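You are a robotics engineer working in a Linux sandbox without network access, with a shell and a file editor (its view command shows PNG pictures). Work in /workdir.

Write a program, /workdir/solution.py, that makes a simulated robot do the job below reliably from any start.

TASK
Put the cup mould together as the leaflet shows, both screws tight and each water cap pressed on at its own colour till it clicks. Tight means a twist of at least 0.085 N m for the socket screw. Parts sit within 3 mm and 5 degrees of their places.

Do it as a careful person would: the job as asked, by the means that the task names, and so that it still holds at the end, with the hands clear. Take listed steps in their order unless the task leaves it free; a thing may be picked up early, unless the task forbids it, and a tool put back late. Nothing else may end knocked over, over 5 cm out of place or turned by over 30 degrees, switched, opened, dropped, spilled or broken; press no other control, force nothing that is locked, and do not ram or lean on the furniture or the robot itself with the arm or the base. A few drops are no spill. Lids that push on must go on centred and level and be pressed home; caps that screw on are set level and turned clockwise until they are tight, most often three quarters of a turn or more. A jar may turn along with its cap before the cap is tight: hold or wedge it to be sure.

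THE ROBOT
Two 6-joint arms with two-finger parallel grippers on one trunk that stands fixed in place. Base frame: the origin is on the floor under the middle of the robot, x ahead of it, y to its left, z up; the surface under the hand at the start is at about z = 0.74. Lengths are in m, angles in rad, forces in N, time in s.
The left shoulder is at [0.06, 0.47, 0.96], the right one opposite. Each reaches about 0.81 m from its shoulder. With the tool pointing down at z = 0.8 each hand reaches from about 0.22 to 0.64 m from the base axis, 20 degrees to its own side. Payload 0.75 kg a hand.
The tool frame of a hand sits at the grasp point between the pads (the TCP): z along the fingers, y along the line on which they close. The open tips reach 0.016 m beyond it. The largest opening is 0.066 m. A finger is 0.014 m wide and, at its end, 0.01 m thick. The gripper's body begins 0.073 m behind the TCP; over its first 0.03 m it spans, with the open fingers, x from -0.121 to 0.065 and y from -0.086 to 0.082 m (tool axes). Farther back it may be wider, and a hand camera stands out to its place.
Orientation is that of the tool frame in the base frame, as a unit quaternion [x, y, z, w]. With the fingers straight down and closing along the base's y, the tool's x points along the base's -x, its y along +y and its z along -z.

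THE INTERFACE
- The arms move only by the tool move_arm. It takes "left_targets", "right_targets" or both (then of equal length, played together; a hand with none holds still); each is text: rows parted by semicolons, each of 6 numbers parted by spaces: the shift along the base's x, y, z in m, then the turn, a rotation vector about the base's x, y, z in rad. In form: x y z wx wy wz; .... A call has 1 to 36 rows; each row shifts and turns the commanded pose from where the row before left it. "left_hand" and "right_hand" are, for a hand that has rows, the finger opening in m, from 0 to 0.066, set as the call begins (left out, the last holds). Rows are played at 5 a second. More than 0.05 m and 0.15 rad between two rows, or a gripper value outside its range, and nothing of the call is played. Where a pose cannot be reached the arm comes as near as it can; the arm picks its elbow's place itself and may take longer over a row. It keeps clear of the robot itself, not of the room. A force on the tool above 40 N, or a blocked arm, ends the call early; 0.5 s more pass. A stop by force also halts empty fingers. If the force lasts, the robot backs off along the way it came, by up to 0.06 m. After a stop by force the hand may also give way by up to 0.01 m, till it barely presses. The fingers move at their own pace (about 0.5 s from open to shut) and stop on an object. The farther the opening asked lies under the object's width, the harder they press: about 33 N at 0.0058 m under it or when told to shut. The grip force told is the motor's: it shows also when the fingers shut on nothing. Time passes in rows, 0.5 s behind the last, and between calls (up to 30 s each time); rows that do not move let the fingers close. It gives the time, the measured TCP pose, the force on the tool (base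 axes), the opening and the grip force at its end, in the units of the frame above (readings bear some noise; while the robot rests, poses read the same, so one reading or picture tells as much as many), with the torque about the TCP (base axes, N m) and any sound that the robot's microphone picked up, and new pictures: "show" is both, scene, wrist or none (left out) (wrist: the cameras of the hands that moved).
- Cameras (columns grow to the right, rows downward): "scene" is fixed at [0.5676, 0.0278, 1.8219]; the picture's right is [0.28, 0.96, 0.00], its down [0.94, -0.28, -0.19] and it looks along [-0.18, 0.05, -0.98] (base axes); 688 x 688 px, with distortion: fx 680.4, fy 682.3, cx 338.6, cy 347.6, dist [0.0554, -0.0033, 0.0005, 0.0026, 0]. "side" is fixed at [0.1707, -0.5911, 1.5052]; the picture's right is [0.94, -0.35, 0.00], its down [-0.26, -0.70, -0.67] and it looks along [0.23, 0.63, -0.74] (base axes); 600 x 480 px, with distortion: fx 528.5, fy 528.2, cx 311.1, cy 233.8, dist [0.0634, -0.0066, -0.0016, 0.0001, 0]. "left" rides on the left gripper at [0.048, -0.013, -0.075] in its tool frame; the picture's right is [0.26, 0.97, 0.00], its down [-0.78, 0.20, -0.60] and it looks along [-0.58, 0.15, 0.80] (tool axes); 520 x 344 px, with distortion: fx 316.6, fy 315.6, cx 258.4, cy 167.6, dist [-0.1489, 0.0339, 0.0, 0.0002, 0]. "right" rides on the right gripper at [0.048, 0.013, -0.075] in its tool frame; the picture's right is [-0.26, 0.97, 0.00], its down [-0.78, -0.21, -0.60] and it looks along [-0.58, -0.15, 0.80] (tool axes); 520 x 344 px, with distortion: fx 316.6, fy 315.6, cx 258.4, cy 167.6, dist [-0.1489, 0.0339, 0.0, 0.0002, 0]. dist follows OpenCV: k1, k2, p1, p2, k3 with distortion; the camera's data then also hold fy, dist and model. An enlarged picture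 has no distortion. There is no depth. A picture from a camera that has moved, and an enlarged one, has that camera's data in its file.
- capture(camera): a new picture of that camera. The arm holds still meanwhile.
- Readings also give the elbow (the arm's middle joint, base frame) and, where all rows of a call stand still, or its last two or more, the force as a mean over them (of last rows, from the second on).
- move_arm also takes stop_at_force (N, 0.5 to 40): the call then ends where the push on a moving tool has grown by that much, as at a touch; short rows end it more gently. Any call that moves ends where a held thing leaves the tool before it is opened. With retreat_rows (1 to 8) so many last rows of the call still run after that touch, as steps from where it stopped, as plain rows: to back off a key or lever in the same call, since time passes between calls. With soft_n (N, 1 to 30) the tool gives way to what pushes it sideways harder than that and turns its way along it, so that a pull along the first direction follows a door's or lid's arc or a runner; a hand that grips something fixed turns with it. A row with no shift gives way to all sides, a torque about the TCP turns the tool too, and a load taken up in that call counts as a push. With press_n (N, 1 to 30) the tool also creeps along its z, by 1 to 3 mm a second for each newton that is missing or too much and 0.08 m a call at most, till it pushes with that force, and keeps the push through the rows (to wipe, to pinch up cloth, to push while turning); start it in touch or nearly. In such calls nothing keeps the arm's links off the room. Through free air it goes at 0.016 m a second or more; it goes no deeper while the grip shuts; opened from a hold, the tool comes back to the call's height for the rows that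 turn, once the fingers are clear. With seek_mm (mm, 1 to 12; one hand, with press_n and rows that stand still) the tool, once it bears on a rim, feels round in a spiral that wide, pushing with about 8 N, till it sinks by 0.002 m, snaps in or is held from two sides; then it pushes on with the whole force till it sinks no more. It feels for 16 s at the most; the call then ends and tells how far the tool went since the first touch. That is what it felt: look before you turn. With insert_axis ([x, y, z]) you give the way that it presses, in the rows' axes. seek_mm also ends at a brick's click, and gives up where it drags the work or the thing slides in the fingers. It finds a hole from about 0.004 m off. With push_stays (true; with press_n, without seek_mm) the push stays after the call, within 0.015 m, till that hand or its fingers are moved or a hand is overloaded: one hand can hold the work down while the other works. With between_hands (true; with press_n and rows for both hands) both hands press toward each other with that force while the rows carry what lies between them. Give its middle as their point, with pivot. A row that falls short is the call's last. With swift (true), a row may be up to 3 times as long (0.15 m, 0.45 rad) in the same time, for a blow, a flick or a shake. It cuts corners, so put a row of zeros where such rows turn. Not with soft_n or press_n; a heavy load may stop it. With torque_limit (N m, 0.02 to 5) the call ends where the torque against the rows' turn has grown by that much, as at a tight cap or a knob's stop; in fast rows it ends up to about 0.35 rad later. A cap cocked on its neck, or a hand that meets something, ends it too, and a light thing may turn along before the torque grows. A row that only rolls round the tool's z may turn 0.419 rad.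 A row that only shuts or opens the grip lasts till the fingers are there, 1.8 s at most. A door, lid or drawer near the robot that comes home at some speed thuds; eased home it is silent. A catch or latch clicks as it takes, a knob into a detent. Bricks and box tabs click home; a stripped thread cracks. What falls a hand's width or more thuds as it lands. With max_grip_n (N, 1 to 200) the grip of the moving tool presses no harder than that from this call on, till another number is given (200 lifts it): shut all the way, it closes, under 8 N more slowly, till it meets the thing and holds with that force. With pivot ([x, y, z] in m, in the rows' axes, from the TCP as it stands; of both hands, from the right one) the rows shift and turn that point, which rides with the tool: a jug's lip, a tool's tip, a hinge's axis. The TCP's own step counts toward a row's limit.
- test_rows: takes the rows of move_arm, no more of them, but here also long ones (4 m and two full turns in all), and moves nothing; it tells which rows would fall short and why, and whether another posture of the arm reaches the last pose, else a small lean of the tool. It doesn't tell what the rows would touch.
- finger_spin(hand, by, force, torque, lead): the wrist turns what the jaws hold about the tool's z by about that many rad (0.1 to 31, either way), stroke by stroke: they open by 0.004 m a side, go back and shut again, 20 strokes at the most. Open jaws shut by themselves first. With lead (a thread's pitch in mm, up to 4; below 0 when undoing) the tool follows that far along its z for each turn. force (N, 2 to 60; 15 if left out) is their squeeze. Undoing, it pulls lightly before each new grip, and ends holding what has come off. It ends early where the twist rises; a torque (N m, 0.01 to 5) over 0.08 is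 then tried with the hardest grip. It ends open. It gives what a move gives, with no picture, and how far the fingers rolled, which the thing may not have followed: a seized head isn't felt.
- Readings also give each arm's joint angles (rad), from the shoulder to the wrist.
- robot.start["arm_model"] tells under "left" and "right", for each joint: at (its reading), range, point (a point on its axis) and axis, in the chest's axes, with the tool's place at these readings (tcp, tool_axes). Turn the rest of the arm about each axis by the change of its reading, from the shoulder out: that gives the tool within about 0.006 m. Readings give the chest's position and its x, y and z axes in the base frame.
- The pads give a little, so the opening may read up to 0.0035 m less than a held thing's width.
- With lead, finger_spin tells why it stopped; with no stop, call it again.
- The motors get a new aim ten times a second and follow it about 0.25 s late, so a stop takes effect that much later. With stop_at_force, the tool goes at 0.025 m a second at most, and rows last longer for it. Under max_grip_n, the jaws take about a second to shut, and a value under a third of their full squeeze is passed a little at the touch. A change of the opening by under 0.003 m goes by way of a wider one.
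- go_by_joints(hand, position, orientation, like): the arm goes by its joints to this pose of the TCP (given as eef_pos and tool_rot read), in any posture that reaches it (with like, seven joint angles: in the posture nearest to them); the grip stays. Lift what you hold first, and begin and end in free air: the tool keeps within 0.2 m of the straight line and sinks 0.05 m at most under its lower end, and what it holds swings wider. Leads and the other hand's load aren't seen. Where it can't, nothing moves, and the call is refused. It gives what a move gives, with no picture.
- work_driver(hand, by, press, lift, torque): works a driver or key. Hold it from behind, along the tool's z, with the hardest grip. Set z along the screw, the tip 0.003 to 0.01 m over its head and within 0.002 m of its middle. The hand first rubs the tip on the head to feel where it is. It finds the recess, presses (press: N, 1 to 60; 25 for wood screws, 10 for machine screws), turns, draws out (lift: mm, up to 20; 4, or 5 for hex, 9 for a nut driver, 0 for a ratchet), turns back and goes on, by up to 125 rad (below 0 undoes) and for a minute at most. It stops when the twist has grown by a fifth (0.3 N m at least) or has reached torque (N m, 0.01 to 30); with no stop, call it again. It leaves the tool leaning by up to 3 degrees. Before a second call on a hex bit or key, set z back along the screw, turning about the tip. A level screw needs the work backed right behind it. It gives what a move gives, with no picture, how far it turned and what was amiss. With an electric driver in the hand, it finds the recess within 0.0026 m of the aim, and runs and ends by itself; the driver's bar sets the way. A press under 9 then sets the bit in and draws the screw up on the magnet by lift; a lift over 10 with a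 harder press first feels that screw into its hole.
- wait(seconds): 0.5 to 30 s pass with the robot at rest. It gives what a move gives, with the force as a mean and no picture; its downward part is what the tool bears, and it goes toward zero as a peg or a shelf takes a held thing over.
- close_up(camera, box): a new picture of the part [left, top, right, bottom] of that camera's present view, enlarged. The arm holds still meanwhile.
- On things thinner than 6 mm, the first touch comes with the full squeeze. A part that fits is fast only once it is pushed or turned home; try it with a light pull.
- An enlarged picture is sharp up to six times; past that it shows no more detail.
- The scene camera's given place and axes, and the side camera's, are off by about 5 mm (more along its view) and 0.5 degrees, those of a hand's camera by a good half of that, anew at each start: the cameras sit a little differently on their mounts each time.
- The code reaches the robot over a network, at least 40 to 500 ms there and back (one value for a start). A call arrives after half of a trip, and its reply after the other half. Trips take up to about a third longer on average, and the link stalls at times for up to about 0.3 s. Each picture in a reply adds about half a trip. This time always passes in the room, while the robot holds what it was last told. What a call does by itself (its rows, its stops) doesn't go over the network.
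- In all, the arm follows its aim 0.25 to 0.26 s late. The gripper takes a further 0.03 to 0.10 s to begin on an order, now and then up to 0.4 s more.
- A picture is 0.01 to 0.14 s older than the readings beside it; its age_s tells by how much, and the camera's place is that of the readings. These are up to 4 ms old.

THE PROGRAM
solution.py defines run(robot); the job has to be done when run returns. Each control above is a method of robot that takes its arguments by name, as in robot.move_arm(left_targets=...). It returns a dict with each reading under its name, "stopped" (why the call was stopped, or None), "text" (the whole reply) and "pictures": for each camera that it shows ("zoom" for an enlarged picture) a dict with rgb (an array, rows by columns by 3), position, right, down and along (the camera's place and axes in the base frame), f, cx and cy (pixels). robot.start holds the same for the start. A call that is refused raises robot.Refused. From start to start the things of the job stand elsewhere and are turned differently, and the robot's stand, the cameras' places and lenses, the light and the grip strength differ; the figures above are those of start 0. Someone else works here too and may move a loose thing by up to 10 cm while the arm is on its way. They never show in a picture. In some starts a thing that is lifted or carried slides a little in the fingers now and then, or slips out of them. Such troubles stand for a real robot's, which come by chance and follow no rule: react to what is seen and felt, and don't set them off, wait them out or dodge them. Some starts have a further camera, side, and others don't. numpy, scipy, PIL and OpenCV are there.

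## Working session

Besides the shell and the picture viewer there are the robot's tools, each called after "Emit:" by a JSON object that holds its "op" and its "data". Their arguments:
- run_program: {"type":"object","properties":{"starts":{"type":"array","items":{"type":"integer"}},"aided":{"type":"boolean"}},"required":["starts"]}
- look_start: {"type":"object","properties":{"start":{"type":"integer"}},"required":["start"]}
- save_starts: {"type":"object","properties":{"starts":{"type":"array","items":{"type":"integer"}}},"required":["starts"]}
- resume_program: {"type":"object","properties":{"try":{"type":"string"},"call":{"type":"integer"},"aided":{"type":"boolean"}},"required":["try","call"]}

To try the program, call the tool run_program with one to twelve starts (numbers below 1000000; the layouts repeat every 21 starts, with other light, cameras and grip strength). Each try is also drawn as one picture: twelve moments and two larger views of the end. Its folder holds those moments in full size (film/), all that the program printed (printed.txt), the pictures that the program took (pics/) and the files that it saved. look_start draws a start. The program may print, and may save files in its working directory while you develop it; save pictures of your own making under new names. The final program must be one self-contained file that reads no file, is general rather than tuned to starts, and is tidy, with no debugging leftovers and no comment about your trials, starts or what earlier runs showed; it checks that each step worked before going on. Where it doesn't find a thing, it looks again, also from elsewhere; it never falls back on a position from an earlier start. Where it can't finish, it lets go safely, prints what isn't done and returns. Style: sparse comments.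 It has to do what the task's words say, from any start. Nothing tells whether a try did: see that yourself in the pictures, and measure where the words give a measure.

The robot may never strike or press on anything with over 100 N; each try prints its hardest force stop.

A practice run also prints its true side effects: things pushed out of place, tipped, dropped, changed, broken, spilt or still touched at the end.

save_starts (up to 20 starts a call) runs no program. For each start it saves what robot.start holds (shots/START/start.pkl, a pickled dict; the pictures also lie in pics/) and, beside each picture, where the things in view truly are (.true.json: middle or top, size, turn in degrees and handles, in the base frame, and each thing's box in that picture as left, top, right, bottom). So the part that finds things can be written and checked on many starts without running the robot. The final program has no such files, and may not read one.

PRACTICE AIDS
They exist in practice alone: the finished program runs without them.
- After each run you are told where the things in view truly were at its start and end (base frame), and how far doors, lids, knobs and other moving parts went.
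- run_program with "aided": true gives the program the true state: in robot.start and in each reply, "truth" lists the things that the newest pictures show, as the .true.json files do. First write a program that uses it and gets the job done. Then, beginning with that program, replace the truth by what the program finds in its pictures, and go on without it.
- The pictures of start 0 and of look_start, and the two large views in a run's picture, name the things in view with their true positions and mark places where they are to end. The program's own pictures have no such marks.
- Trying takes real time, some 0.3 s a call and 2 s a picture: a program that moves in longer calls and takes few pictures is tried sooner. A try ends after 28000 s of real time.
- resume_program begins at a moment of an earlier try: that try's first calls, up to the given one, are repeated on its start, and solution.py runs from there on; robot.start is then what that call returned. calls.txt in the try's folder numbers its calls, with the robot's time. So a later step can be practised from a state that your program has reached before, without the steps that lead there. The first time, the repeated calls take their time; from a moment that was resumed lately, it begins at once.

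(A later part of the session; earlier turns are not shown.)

View /workdir/my/sc0.png

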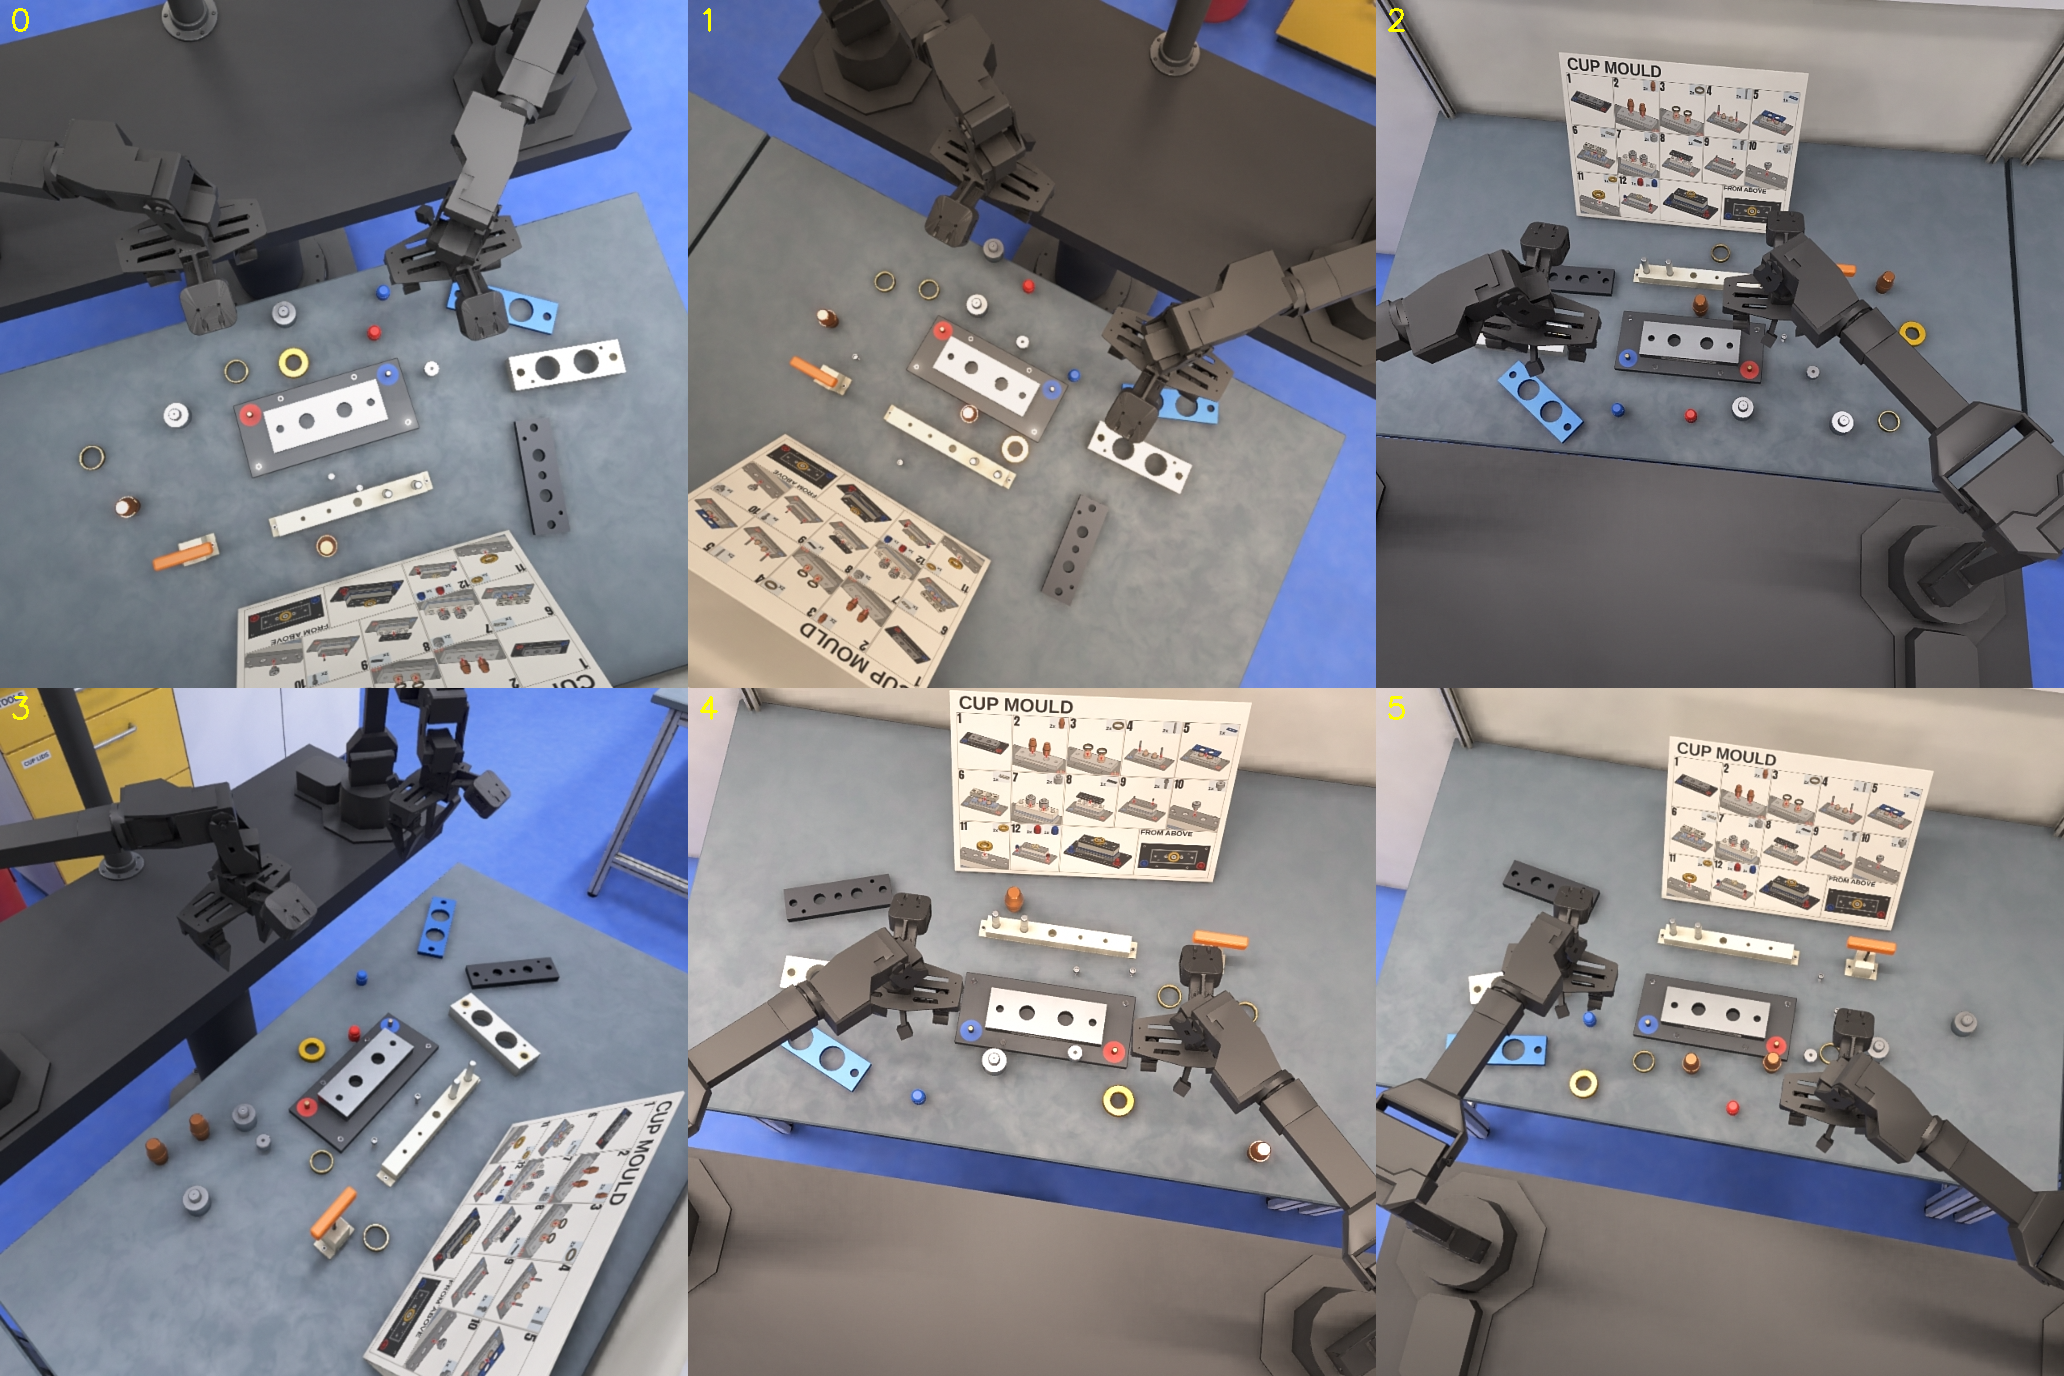

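View /workdir/my/sc6.png

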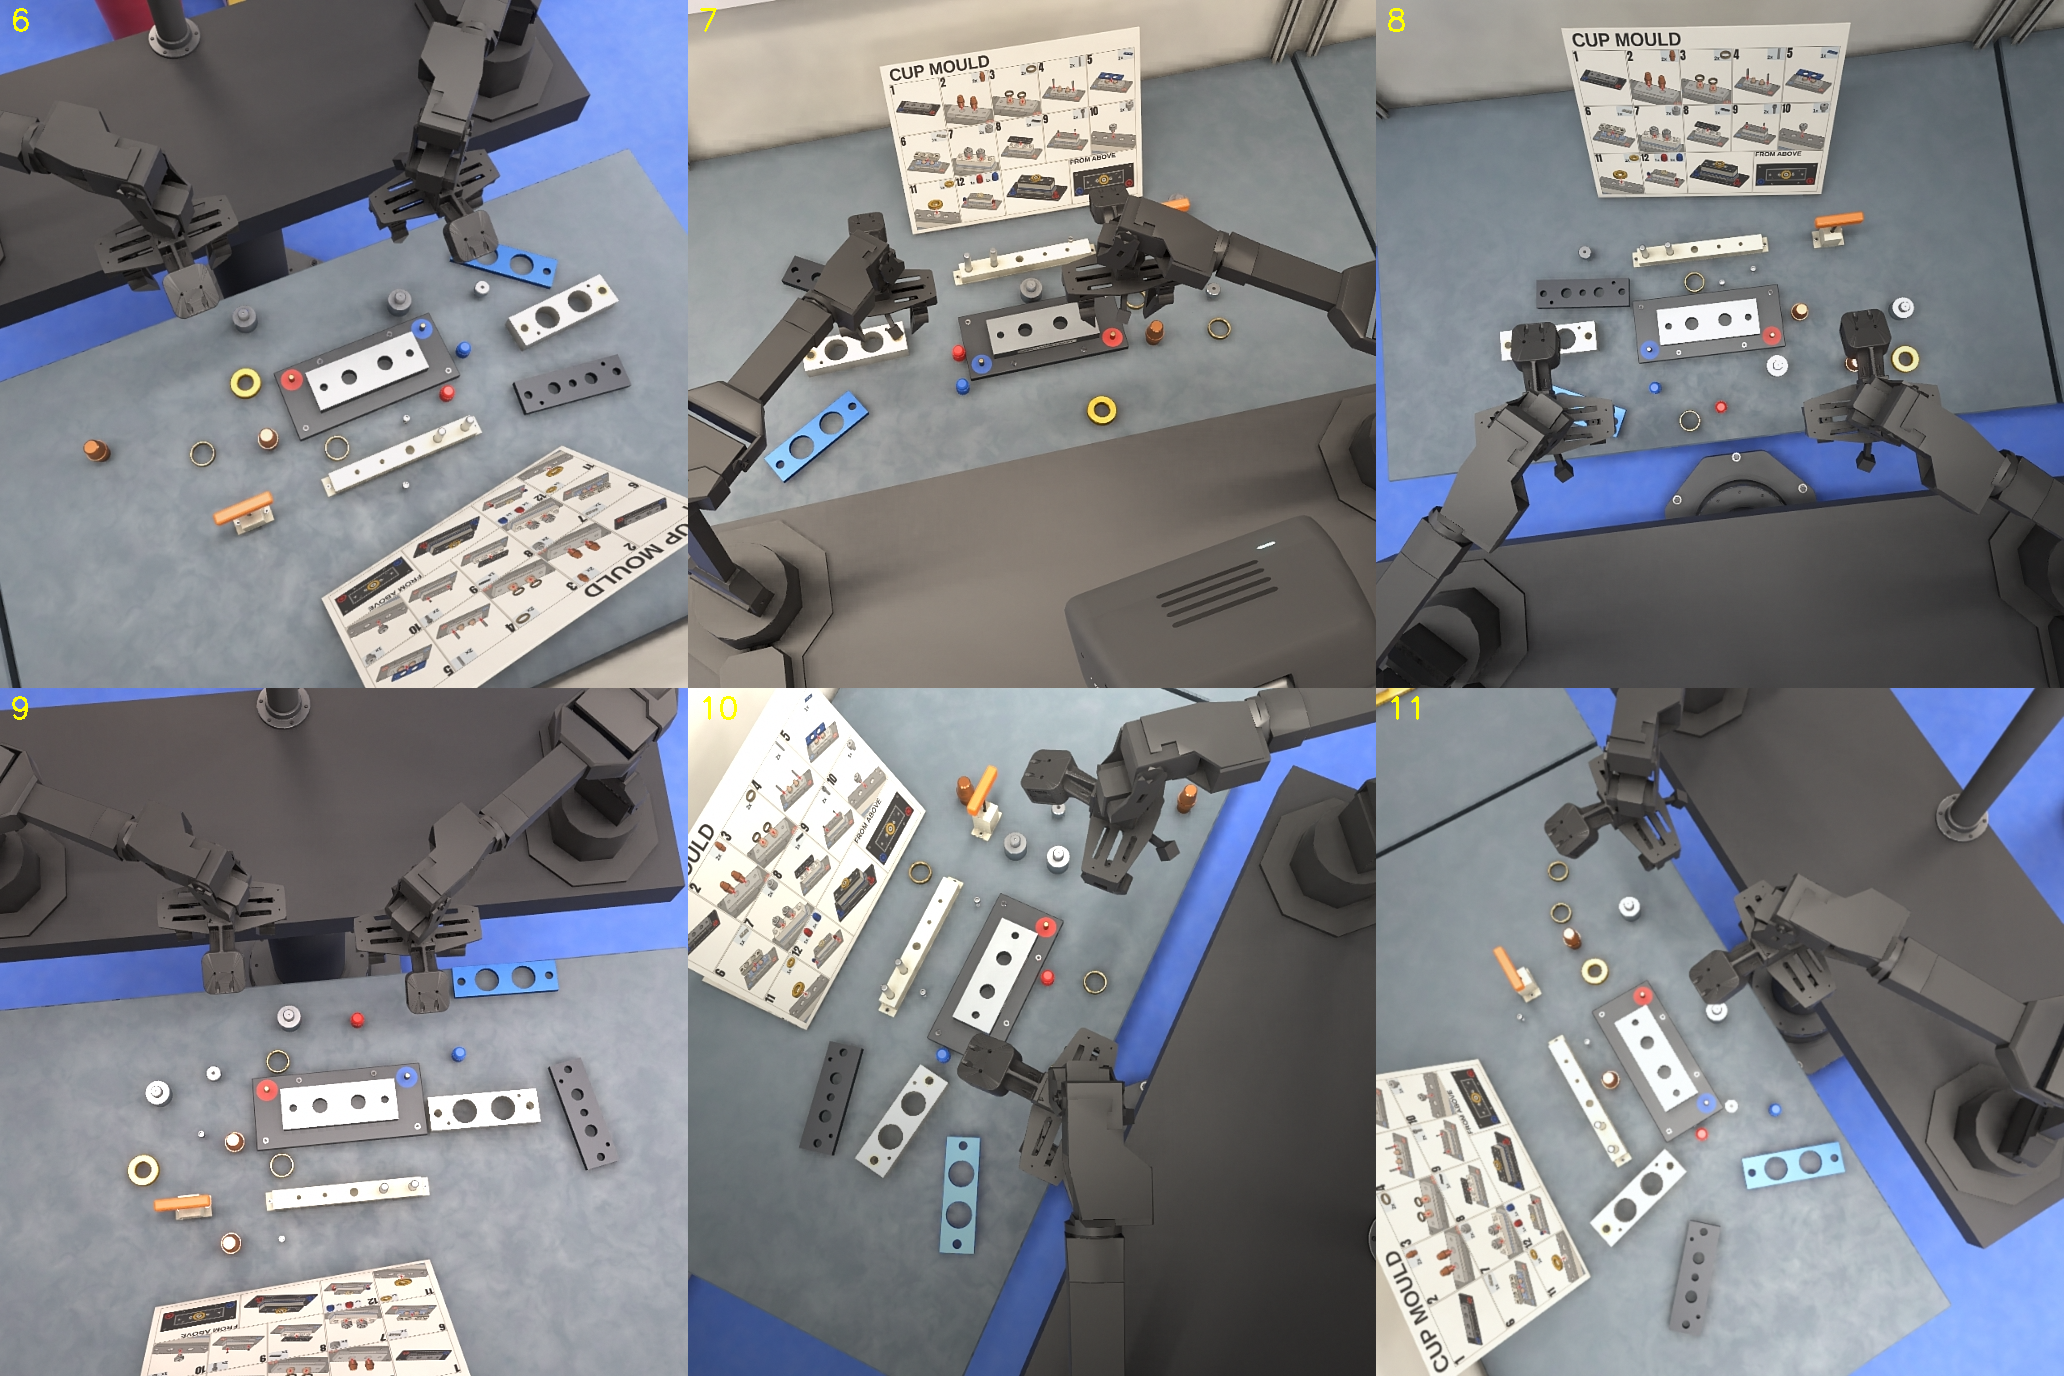

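View /workdir/my/sc12.png

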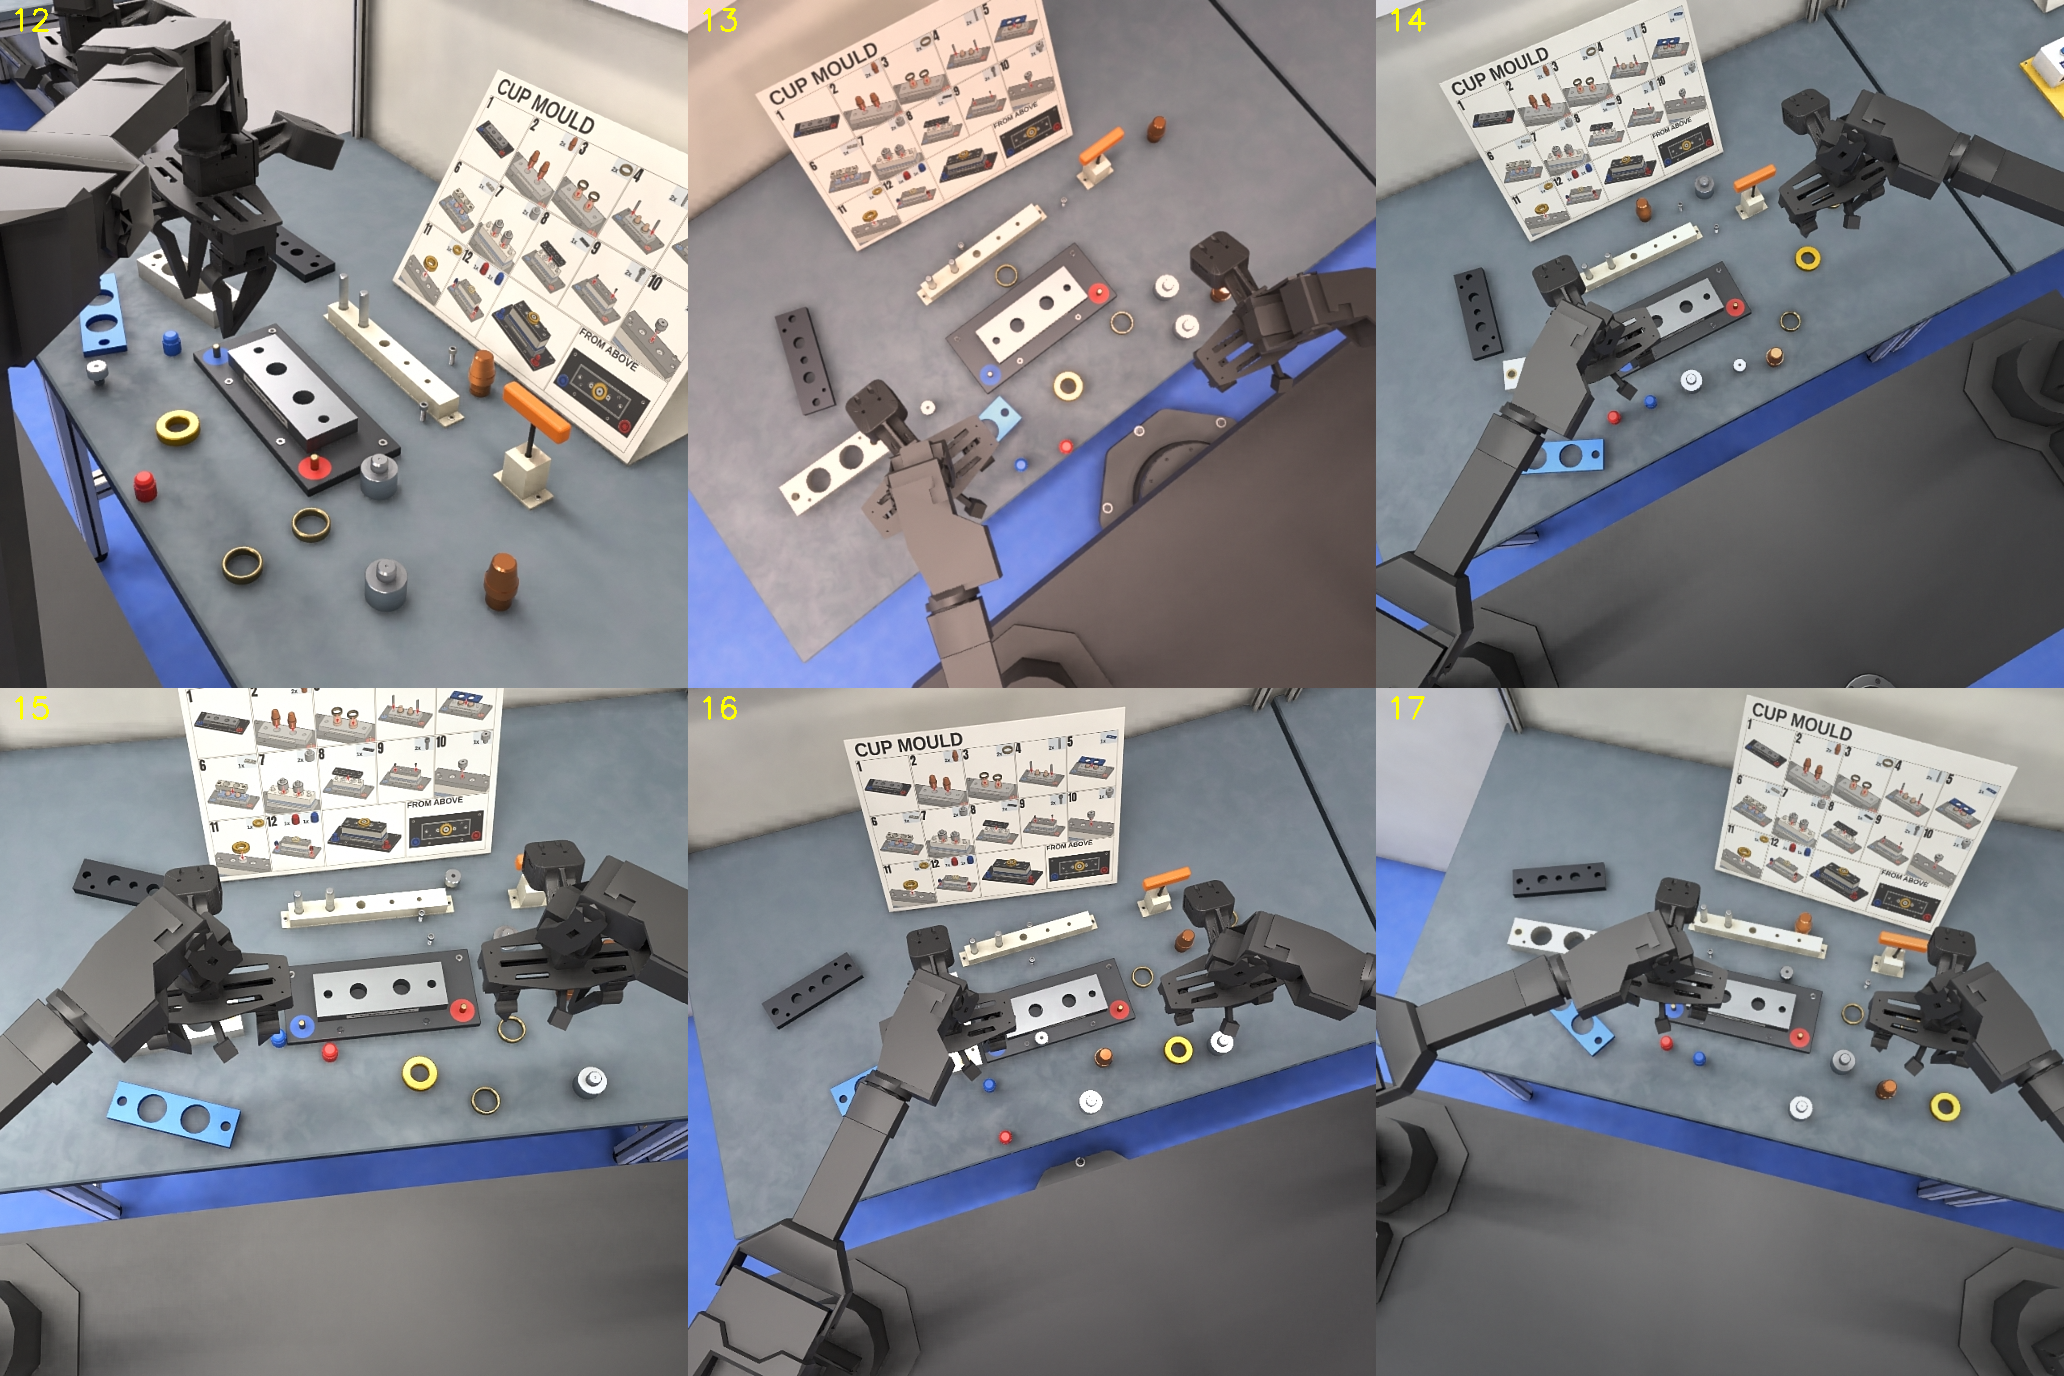

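```bash
cd /workdir; python3 -c "
import json,glob,collections
by=collections.defaultdict(list)
for i in range(20):
    seen={}
    for f in glob.glob(f'shots/{i}/pics/*.true.json'):
        t=json.load(open(f))
        for x in t['things']:
            seen[(x['name'],tuple(x['centre']))]=x
    for (n,c),x in seen.items(): by[n].append((i,c,x['yaw'],x['size'],x['foot_top_z'],{k:v for k,v in x.items() if k not in('name','centre','yaw','size','foot_top_z','box','tilt')}))
for n,l in by.items():
    print(n,l[0][3],l[0][4],l[0][5])
    print('   ',' '.join(f'{i}:({c[0]:.3f},{c[1]:.3f},{y:.0f})' for i,c,y,*_ in l))
"
```

```text
blue stripper plate [0.17, 0.052, 0.01] [0.74, 0.75] {}
    0:(0.368,0.351,-122) 1:(0.345,0.286,112) 2:(0.280,0.188,-126) 3:(0.336,0.367,-65) 4:(0.361,0.324,66) 5:(0.386,0.541,99) 6:(0.363,0.371,-130) 7:(0.312,0.375,-60) 8:(0.384,0.284,-115) 9:(0.274,0.322,-91) 10:(0.362,0.208,-67) 11:(0.350,0.359,159) 12:(0.342,0.264,73) 13:(0.401,0.331,98) 14:(0.331,0.271,-115) 15:(0.320,0.274,70) 16:(0.427,0.342,101) 17:(0.377,0.315,57) 18:(0.378,0.432,-69) 19:(0.374,0.427,-84)
thick cavity plate [0.17, 0.052, 0.028] [0.74, 0.768] {}
    0:(0.489,0.409,83) 1:(0.455,0.277,-87) 2:(0.395,0.244,-90) 3:(0.575,0.197,167) 4:(0.470,0.310,-90) 5:(0.504,0.525,109) 6:(0.485,0.408,-86) 7:(0.445,0.293,-89) 8:(0.510,0.320,-90) 9:(0.489,0.255,-90) 10:(0.490,0.147,-98) 11:(0.601,0.268,13) 12:(0.462,0.247,-79) 13:(0.501,0.523,88) 14:(0.470,0.207,73) 15:(0.441,0.260,-84) 16:(0.484,0.198,-1) 17:(0.499,0.374,93) 18:(0.508,0.463,-95) 19:(0.480,0.273,-107)
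black runner plate [0.17, 0.052, 0.014] [0.74, 0.754] {}
    0:(0.637,0.320,-10) 1:(0.641,0.253,-175) 2:(0.523,0.180,91) 3:(0.523,0.352,48) 4:(0.611,0.340,108) 5:(0.703,0.518,79) 6:(0.595,0.367,83) 7:(0.578,0.314,-123) 8:(0.594,0.254,-95) 9:(0.506,0.412,-169) 10:(0.609,0.163,103) 11:(0.586,0.426,-132) 12:(0.623,0.275,-85) 13:(0.676,0.468,-18) 14:(0.634,0.289,171) 15:(0.671,0.319,-110) 16:(0.616,0.420,107) 17:(0.622,0.415,109) 18:(0.680,0.460,9) 19:(0.597,0.267,-78)
guide pillar [0.012, 0.012, 0.07] [0.744, 0.814] {}
    0:(0.597,0.130,-90) 0:(0.597,0.085,-90) 1:(0.597,0.080,-90) 1:(0.597,0.035,-90) 2:(0.547,0.030,-90) 2:(0.547,-0.015,-90) 3:(0.597,0.080,-90) 3:(0.597,0.035,-90) 4:(0.597,0.080,-90) 4:(0.597,0.035,-90) 5:(0.647,0.280,-90) 5:(0.647,0.235,-90) 6:(0.597,0.180,-90) 6:(0.597,0.135,-90) 7:(0.547,0.080,-90) 7:(0.547,0.035,-90) 8:(0.647,0.130,-90) 8:(0.647,0.085,-90) 9:(0.597,0.130,-90) 9:(0.597,0.085,-90) 10:(0.597,-0.020,-90) 10:(0.597,-0.065,-90) 11:(0.597,0.180,-90) 11:(0.597,0.135,-90) 12:(0.597,0.080,-90) 12:(0.597,0.035,-90) 13:(0.647,0.230,-90) 13:(0.647,0.185,-90) 14:(0.597,0.080,-90) 14:(0.597,0.035,-90) 15:(0.597,0.080,-90) 15:(0.597,0.035,-90) 16:(0.597,0.130,-90) 16:(0.597,0.085,-90) 17:(0.597,0.130,-90) 17:(0.597,0.085,-90) 18:(0.647,0.230,-90) 18:(0.647,0.185,-90) 19:(0.597,0.130,-90) 19:(0.597,0.085,-90)
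copper core [0.03, 0.03, 0.054] [0.74, 0.794] {}
    0:(0.644,-0.021,-69) 0:(0.505,-0.291,-154) 1:(0.505,-0.320,17) 1:(0.532,-0.013,39) 2:(0.568,-0.422,-38) 2:(0.486,-0.080,-149) 3:(0.306,-0.347,-80) 3:(0.324,-0.276,-4) 4:(0.644,0.059,-124) 4:(0.303,-0.362,113) 5:(0.413,0.205,102) 5:(0.439,0.071,117) 6:(0.420,-0.338,-47) 6:(0.502,-0.098,172) 7:(0.361,-0.200,19) 7:(0.547,-0.164,-42) 8:(0.509,-0.136,97) 8:(0.406,-0.219,-159) 9:(0.655,-0.152,-140) 9:(0.504,-0.137,92) 10:(0.646,-0.386,70) 10:(0.305,-0.527,166) 11:(0.546,0.073,59) 11:(0.482,-0.186,-11) 12:(0.481,-0.353,85) 12:(0.657,-0.118,138) 13:(0.636,-0.231,138) 13:(0.353,-0.138,-69) 14:(0.304,-0.146,79) 14:(0.675,-0.068,55) 15:(0.439,-0.281,-91) 15:(0.480,-0.338,-138) 16:(0.506,-0.229,92) 16:(0.349,-0.026,49) 17:(0.365,-0.237,137) 17:(0.629,-0.046,-161) 18:(0.432,0.085,95) 18:(0.381,-0.100,128) 19:(0.368,-0.021,-163) 19:(0.334,-0.247,84)
brass stripper ring [0.038, 0.038, 0.01] [0.74, 0.75] {}
    0:(0.417,-0.334,-136) 0:(0.350,-0.086,-11) 1:(0.368,-0.195,-41) 1:(0.395,-0.274,-132) 2:(0.305,-0.435,146) 2:(0.611,-0.106,89) 3:(0.505,-0.186,-132) 3:(0.642,-0.221,104) 4:(0.518,-0.327,101) 4:(0.528,-0.207,132) 5:(0.409,0.287,-75) 5:(0.478,-0.026,-127) 6:(0.549,-0.007,-61) 6:(0.479,-0.198,115) 7:(0.439,-0.190,107) 7:(0.354,-0.313,-166) 8:(0.591,0.047,128) 8:(0.339,0.084,-157) 9:(0.544,-0.068,150) 9:(0.378,-0.061,53) 10:(0.656,-0.231,48) 10:(0.313,-0.183,91) 11:(0.476,-0.248,65) 11:(0.441,-0.324,104) 12:(0.384,-0.191,77) 12:(0.305,-0.198,-114) 13:(0.592,0.121,-49) 13:(0.412,0.018,-59) 14:(0.355,-0.209,-141) 14:(0.536,-0.406,40) 15:(0.391,-0.196,-110) 15:(0.294,-0.143,23) 16:(0.471,-0.142,92) 16:(0.530,-0.324,-145) 17:(0.490,-0.164,-156) 17:(0.488,-0.267,-23) 18:(0.594,-0.040,88) 18:(0.412,0.011,-33) 19:(0.504,-0.145,40) 19:(0.344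,-0.360,78)
steel cavity insert [0.038, 0.038, 0.04] [0.74, 0.78] {}
    0:(0.394,-0.190,-135) 0:(0.285,0.012,-11) 1:(0.355,-0.099,5) 1:(0.248,-0.125,113) 2:(0.299,-0.175,26) 2:(0.291,-0.350,79) 3:(0.361,-0.214,115) 3:(0.408,-0.356,-63) 4:(0.419,-0.313,179) 4:(0.380,0.048,51) 5:(0.568,-0.244,109) 5:(0.496,-0.101,-112) 6:(0.301,-0.065,-18) 6:(0.369,0.176,-25) 7:(0.487,-0.017,-28) 7:(0.597,-0.310,24) 8:(0.418,-0.083,-14) 8:(0.495,-0.320,143) 9:(0.414,-0.253,-169) 9:(0.310,-0.037,73) 10:(0.530,-0.337,-35) 10:(0.455,-0.345,-56) 11:(0.363,-0.186,58) 11:(0.325,0.062,-17) 12:(0.471,-0.181,-22) 12:(0.399,-0.294,-39) 13:(0.343,-0.057,150) 13:(0.414,-0.074,156) 14:(0.671,-0.196,-39) 14:(0.335,0.003,-65) 15:(0.301,-0.283,-81) 15:(0.521,-0.209,58) 16:(0.285,0.019,-77) 16:(0.316,-0.225,90) 17:(0.302,-0.107,-128) 17:(0.397,-0.161,135) 18:(0.499,-0.157,-153) 18:(0.449,-0.067,-162) 19:(0.513,-0.211,74) 19:(0.391,-0.266,98)
sprue bush [0.024, 0.024, 0.026] [0.74, 0.765] {}
    0:(0.436,0.209,20) 1:(0.375,0.006,-82) 2:(0.378,-0.296,-166) 3:(0.417,-0.226,24) 4:(0.408,-0.072,-23) 5:(0.464,0.009,104) 6:(0.400,0.309,27) 7:(0.419,-0.320,161) 8:(0.666,0.241,-93) 9:(0.391,-0.164,-53) 10:(0.492,-0.426,62) 11:(0.390,0.219,-120) 12:(0.291,0.134,134) 13:(0.491,0.353,-124) 14:(0.321,-0.085,168) 15:(0.630,-0.150,38) 16:(0.410,0.065,43) 17:(0.533,-0.036,160) 18:(0.710,0.317,-117) 19:(0.394,-0.212,-20)
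wide locating ring [0.048, 0.048, 0.012] [0.74, 0.752] {}
    0:(0.363,0.005,148) 1:(0.546,0.085,-7) 2:(0.476,-0.477,-97) 3:(0.350,-0.039,-118) 4:(0.350,-0.148,166) 5:(0.352,0.380,42) 6:(0.400,-0.101,-160) 7:(0.253,-0.083,-116) 8:(0.404,-0.315,41) 9:(0.531,-0.284,88) 10:(0.297,-0.021,-59) 11:(0.476,-0.118,-55) 12:(0.333,0.006,-166) 13:(0.383,0.153,123) 14:(0.448,-0.300,65) 15:(0.341,-0.061,-177) 16:(0.327,-0.156,6) 17:(0.364,-0.339,89) 18:(0.388,0.261,-100) 19:(0.401,-0.146,100)
socket screw [0.01, 0.01, 0.024] [0.74, 0.764] {}
    0:(0.578,0.049,-61) 0:(0.550,0.013,-140) 1:(0.660,-0.078,-9) 1:(0.541,-0.243,-16) 2:(0.441,-0.240,-78) 2:(0.499,-0.283,-34) 3:(0.553,-0.001,-144) 3:(0.549,-0.110,-122) 4:(0.544,-0.056,20) 4:(0.556,-0.143,40) 5:(0.612,0.010,-158) 5:(0.552,-0.026,90) 6:(0.550,0.106,33) 6:(0.641,0.064,163) 7:(0.564,-0.105,-104) 7:(0.497,-0.207,126) 8:(0.600,-0.063,96) 8:(0.581,-0.003,94) 9:(0.656,-0.076,-54) 9:(0.485,-0.189,89) 10:(0.554,-0.047,-94) 10:(0.545,-0.223,172) 11:(0.630,-0.108,-74) 11:(0.550,-0.008,-48) 12:(0.662,-0.060,62) 12:(0.571,-0.123,136) 13:(0.676,0.152,176) 13:(0.634,-0.032,138) 14:(0.581,-0.176,150) 14:(0.656,-0.136,67) 15:(0.576,-0.096,151) 15:(0.537,-0.104,115) 16:(0.618,0.022,158) 16:(0.553,0.037,151) 17:(0.540,0.104,-42) 17:(0.548,-0.178,139) 18:(0.601,0.187,-41) 18:(0.619,0.092,-45) 19:(0.657,-0.048,171) 19:(0.544,-0.056,114)
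blue water cap [0.021, 0.021, 0.027] [0.74, 0.767] {}
    0:(0.295,0.174,72) 1:(0.383,0.115,118) 2:(0.276,0.046,91) 3:(0.311,0.147,-133) 4:(0.309,0.154,85) 5:(0.466,0.394,55) 6:(0.482,0.238,68) 7:(0.342,0.131,154) 8:(0.405,0.139,119) 9:(0.394,0.230,126) 10:(0.481,0.030,-98) 11:(0.327,0.263,-84) 12:(0.389,0.145,-173) 13:(0.330,0.289,57) 14:(0.338,0.083,-110) 15:(0.411,0.126,-98) 16:(0.363,0.172,168) 17:(0.347,0.077,176) 18:(0.484,0.336,98) 19:(0.329,0.179,137)
```

```bash
cd /workdir; cat > solution.py <<'E'
def run(robot):
    for box in ([255,20,410,110],[400,20,560,110],[255,80,410,195],[400,80,560,195],[260,270,460,390],[280,215,460,280],[480,230,580,310]):
        r=robot.close_up(camera="scene",box=box)
        p=r["pictures"]["zoom"]
        print({k:(v.shape if k=='rgb' else v) for k,v in p.items()})
    print(r["text"])
E
```

```text
(no output)
```

Emit:
{"op": "run_program", "data": {"starts": [4], "aided": true}}

```text
start 4: the program ran to its end; ended at 2 s after 7 calls; force stops 0; side effects: none; picture: runs/002_start4/film.png
truly, at the start (base frame, m): blue stripper plate middle [0.361, 0.324, 0.745], turned 66.0 degrees; thick cavity plate middle [0.47, 0.31, 0.754], turned -90.0 degrees; black runner plate middle [0.611, 0.34, 0.747], turned 108.0 degrees; guide pillar middle [0.597, 0.08, 0.779], turned -90.0 degrees; copper core middle [0.644, 0.059, 0.767], turned -124.0 degrees; brass stripper ring middle [0.518, -0.327, 0.745], turned 101.0 degrees; steel cavity insert middle [0.419, -0.313, 0.76], turned 179.0 degrees; guide pillar middle [0.597, 0.035, 0.779], turned -90.0 degrees; copper core middle [0.303, -0.362, 0.767], turned 113.0 degrees; brass stripper ring middle [0.528, -0.207, 0.745], turned 132.0 degrees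; steel cavity insert middle [0.38, 0.048, 0.76], turned 51.0 degrees; sprue bush middle [0.408, -0.072, 0.765], turned -23.0 degrees; wide locating ring middle [0.35, -0.148, 0.746], turned 166.0 degrees; socket screw middle [0.544, -0.056, 0.752], turned 20.0 degrees; socket screw middle [0.556, -0.143, 0.752], turned 40.0 degrees; blue water cap middle [0.309, 0.154, 0.753], turned 85.0 degrees
truly, at the end (base frame, m): blue stripper plate middle [0.361, 0.324, 0.745], turned 66.0 degrees; thick cavity plate middle [0.47, 0.31, 0.754], turned -90.0 degrees; black runner plate middle [0.611, 0.34, 0.747], turned 108.0 degrees; guide pillar middle [0.597, 0.08, 0.779], turned -90.0 degrees; copper core middle [0.644, 0.059, 0.767], turned -124.0 degrees; brass stripper ring middle [0.518, -0.327, 0.745], turned 101.0 degrees; steel cavity insert middle [0.419, -0.313, 0.76], turned 179.0 degrees; guide pillar middle [0.597, 0.035, 0.779], turned -90.0 degrees; copper core middle [0.303, -0.362, 0.767], turned 113.0 degrees; brass stripper ring middle [0.528, -0.207, 0.745], turned 132.0 degrees; steel cavity insert middle [0.38, 0.048, 0.76], turned 51.0 degrees; sprue bush middle [0.408, -0.072, 0.765], turned -23.0 degrees; wide locating ring middle [0.35, -0.148, 0.746], turned 166.0 degrees; socket screw middle [0.544, -0.056, 0.752], turned 20.0 degrees; socket screw middle [0.556, -0.143, 0.752], turned 40.0 degrees; blue water cap middle [0.309, 0.154, 0.753], turned 85.0 degrees
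{'position': array([ 0.0651, -0.0329,  2.1362]), 'right': array([ 0.1529, -0.9882,  0.    ]), 'down': array([-0.9561, -0.1479, -0.2529]), 'along': array([ 0.2499,  0.0387, -0.9675]), 'f': 4093.8, 'cx': 371.8, 'cy': 1549.5, 'age_s': 0.086, 'rgb': (688, 688, 3)}
{'position': array([ 0.0651, -0.0329,  2.1362]), 'right': array([ 0.1529, -0.9882,  0.    ]), 'down': array([-0.9561, -0.1479, -0.2529]), 'along': array([ 0.2499,  0.0387, -0.9675]), 'f': 3983.7, 'cx': -263.0, 'cy': 1507.8, 'age_s': 0.081, 'rgb': (688, 688, 3)}
{'position': array([ 0.0651, -0.0329,  2.1362]), 'right': array([ 0.1529, -0.9882,  0.    ]), 'down': array([-0.9561, -0.1479, -0.2529]), 'along': array([ 0.2499,  0.0387, -0.9675]), 'f': 4085.2, 'cx': 371.4, 'cy': 1271.7, 'age_s': 0.086, 'rgb': (688, 688, 3)}
{'position': array([ 0.0651, -0.0329,  2.1362]), 'right': array([ 0.1529, -0.9882,  0.    ]), 'down': array([-0.9561, -0.1479, -0.2529]), 'along': array([ 0.2499,  0.0387, -0.9675]), 'f': 3975.7, 'cx': -263.4, 'cy': 1245.5, 'age_s': 0.094, 'rgb': (688, 688, 3)}
{'position': array([ 0.0651, -0.0329,  2.1362]), 'right': array([ 0.1529, -0.9882,  0.    ]), 'down': array([-0.9561, -0.1479, -0.2529]), 'along': array([ 0.2499,  0.0387, -0.9675]), 'f': 3166.1, 'cx': 270.6, 'cy': 404.3, 'age_s': 0.079, 'rgb': (688, 688, 3)}
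{'position': array([ 0.0651, -0.0329,  2.1362]), 'right': array([ 0.1529, -0.9882,  0.    ]), 'down': array([-0.9561, -0.1479, -0.2529]), 'along': array([ 0.2499,  0.0387, -0.9675]), 'f': 3517.9, 'cx': 224.3, 'cy': 725.3, 'age_s': 0.084, 'rgb': (688, 688, 3)}
{'position': array([ 0.0651, -0.0329,  2.1362]), 'right': array([ 0.1529, -0.9882,  0.    ]), 'down': array([-0.9561, -0.1479, -0.2529]), 'along': array([ 0.2499,  0.0387, -0.9675]), 'f': 6383.7, 'cx': -978.4, 'cy': 879.5, 'age_s': 0.092, 'rgb': (688, 688, 3)}
6.94 times; it has an f, cx and cy of its own
```

```bash
cd /workdir; ls runs/002_start4 runs/002_start4/pics; cat runs/002_start4/calls.txt; python3 -c "
import cv2,glob,numpy as np
f=sorted(glob.glob('runs/002_start4/pics/*zoom*.png'))
ims=[cv2.imread(x) for x in f]
cv2.imwrite('my/leaf.png',np.vstack([np.hstack(ims[:2]),np.hstack(ims[2:4])]))
cv2.imwrite('my/fix.png',np.hstack(ims[4:7]))
"
```

```text
runs/002_start4:
calls.txt
film
film.png
pics
printed.txt
solution.py

runs/002_start4/pics:
000_left.json
000_left.png
000_right.json
000_right.png
000_scene.json
000_scene.png
000_side.json
000_side.png
001_zoom.json
001_zoom.png
002_zoom.json
002_zoom.png
003_zoom.json
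003_zoom.png
004_zoom.json
004_zoom.png
005_zoom.json
005_zoom.png
006_zoom.json
006_zoom.png
007_zoom.json
007_zoom.png
1 0.2 s close_up
2 0.5 s close_up
3 0.9 s close_up
4 1.2 s close_up
5 1.6 s close_up
6 1.9 s close_up
7 2.3 s close_up
```

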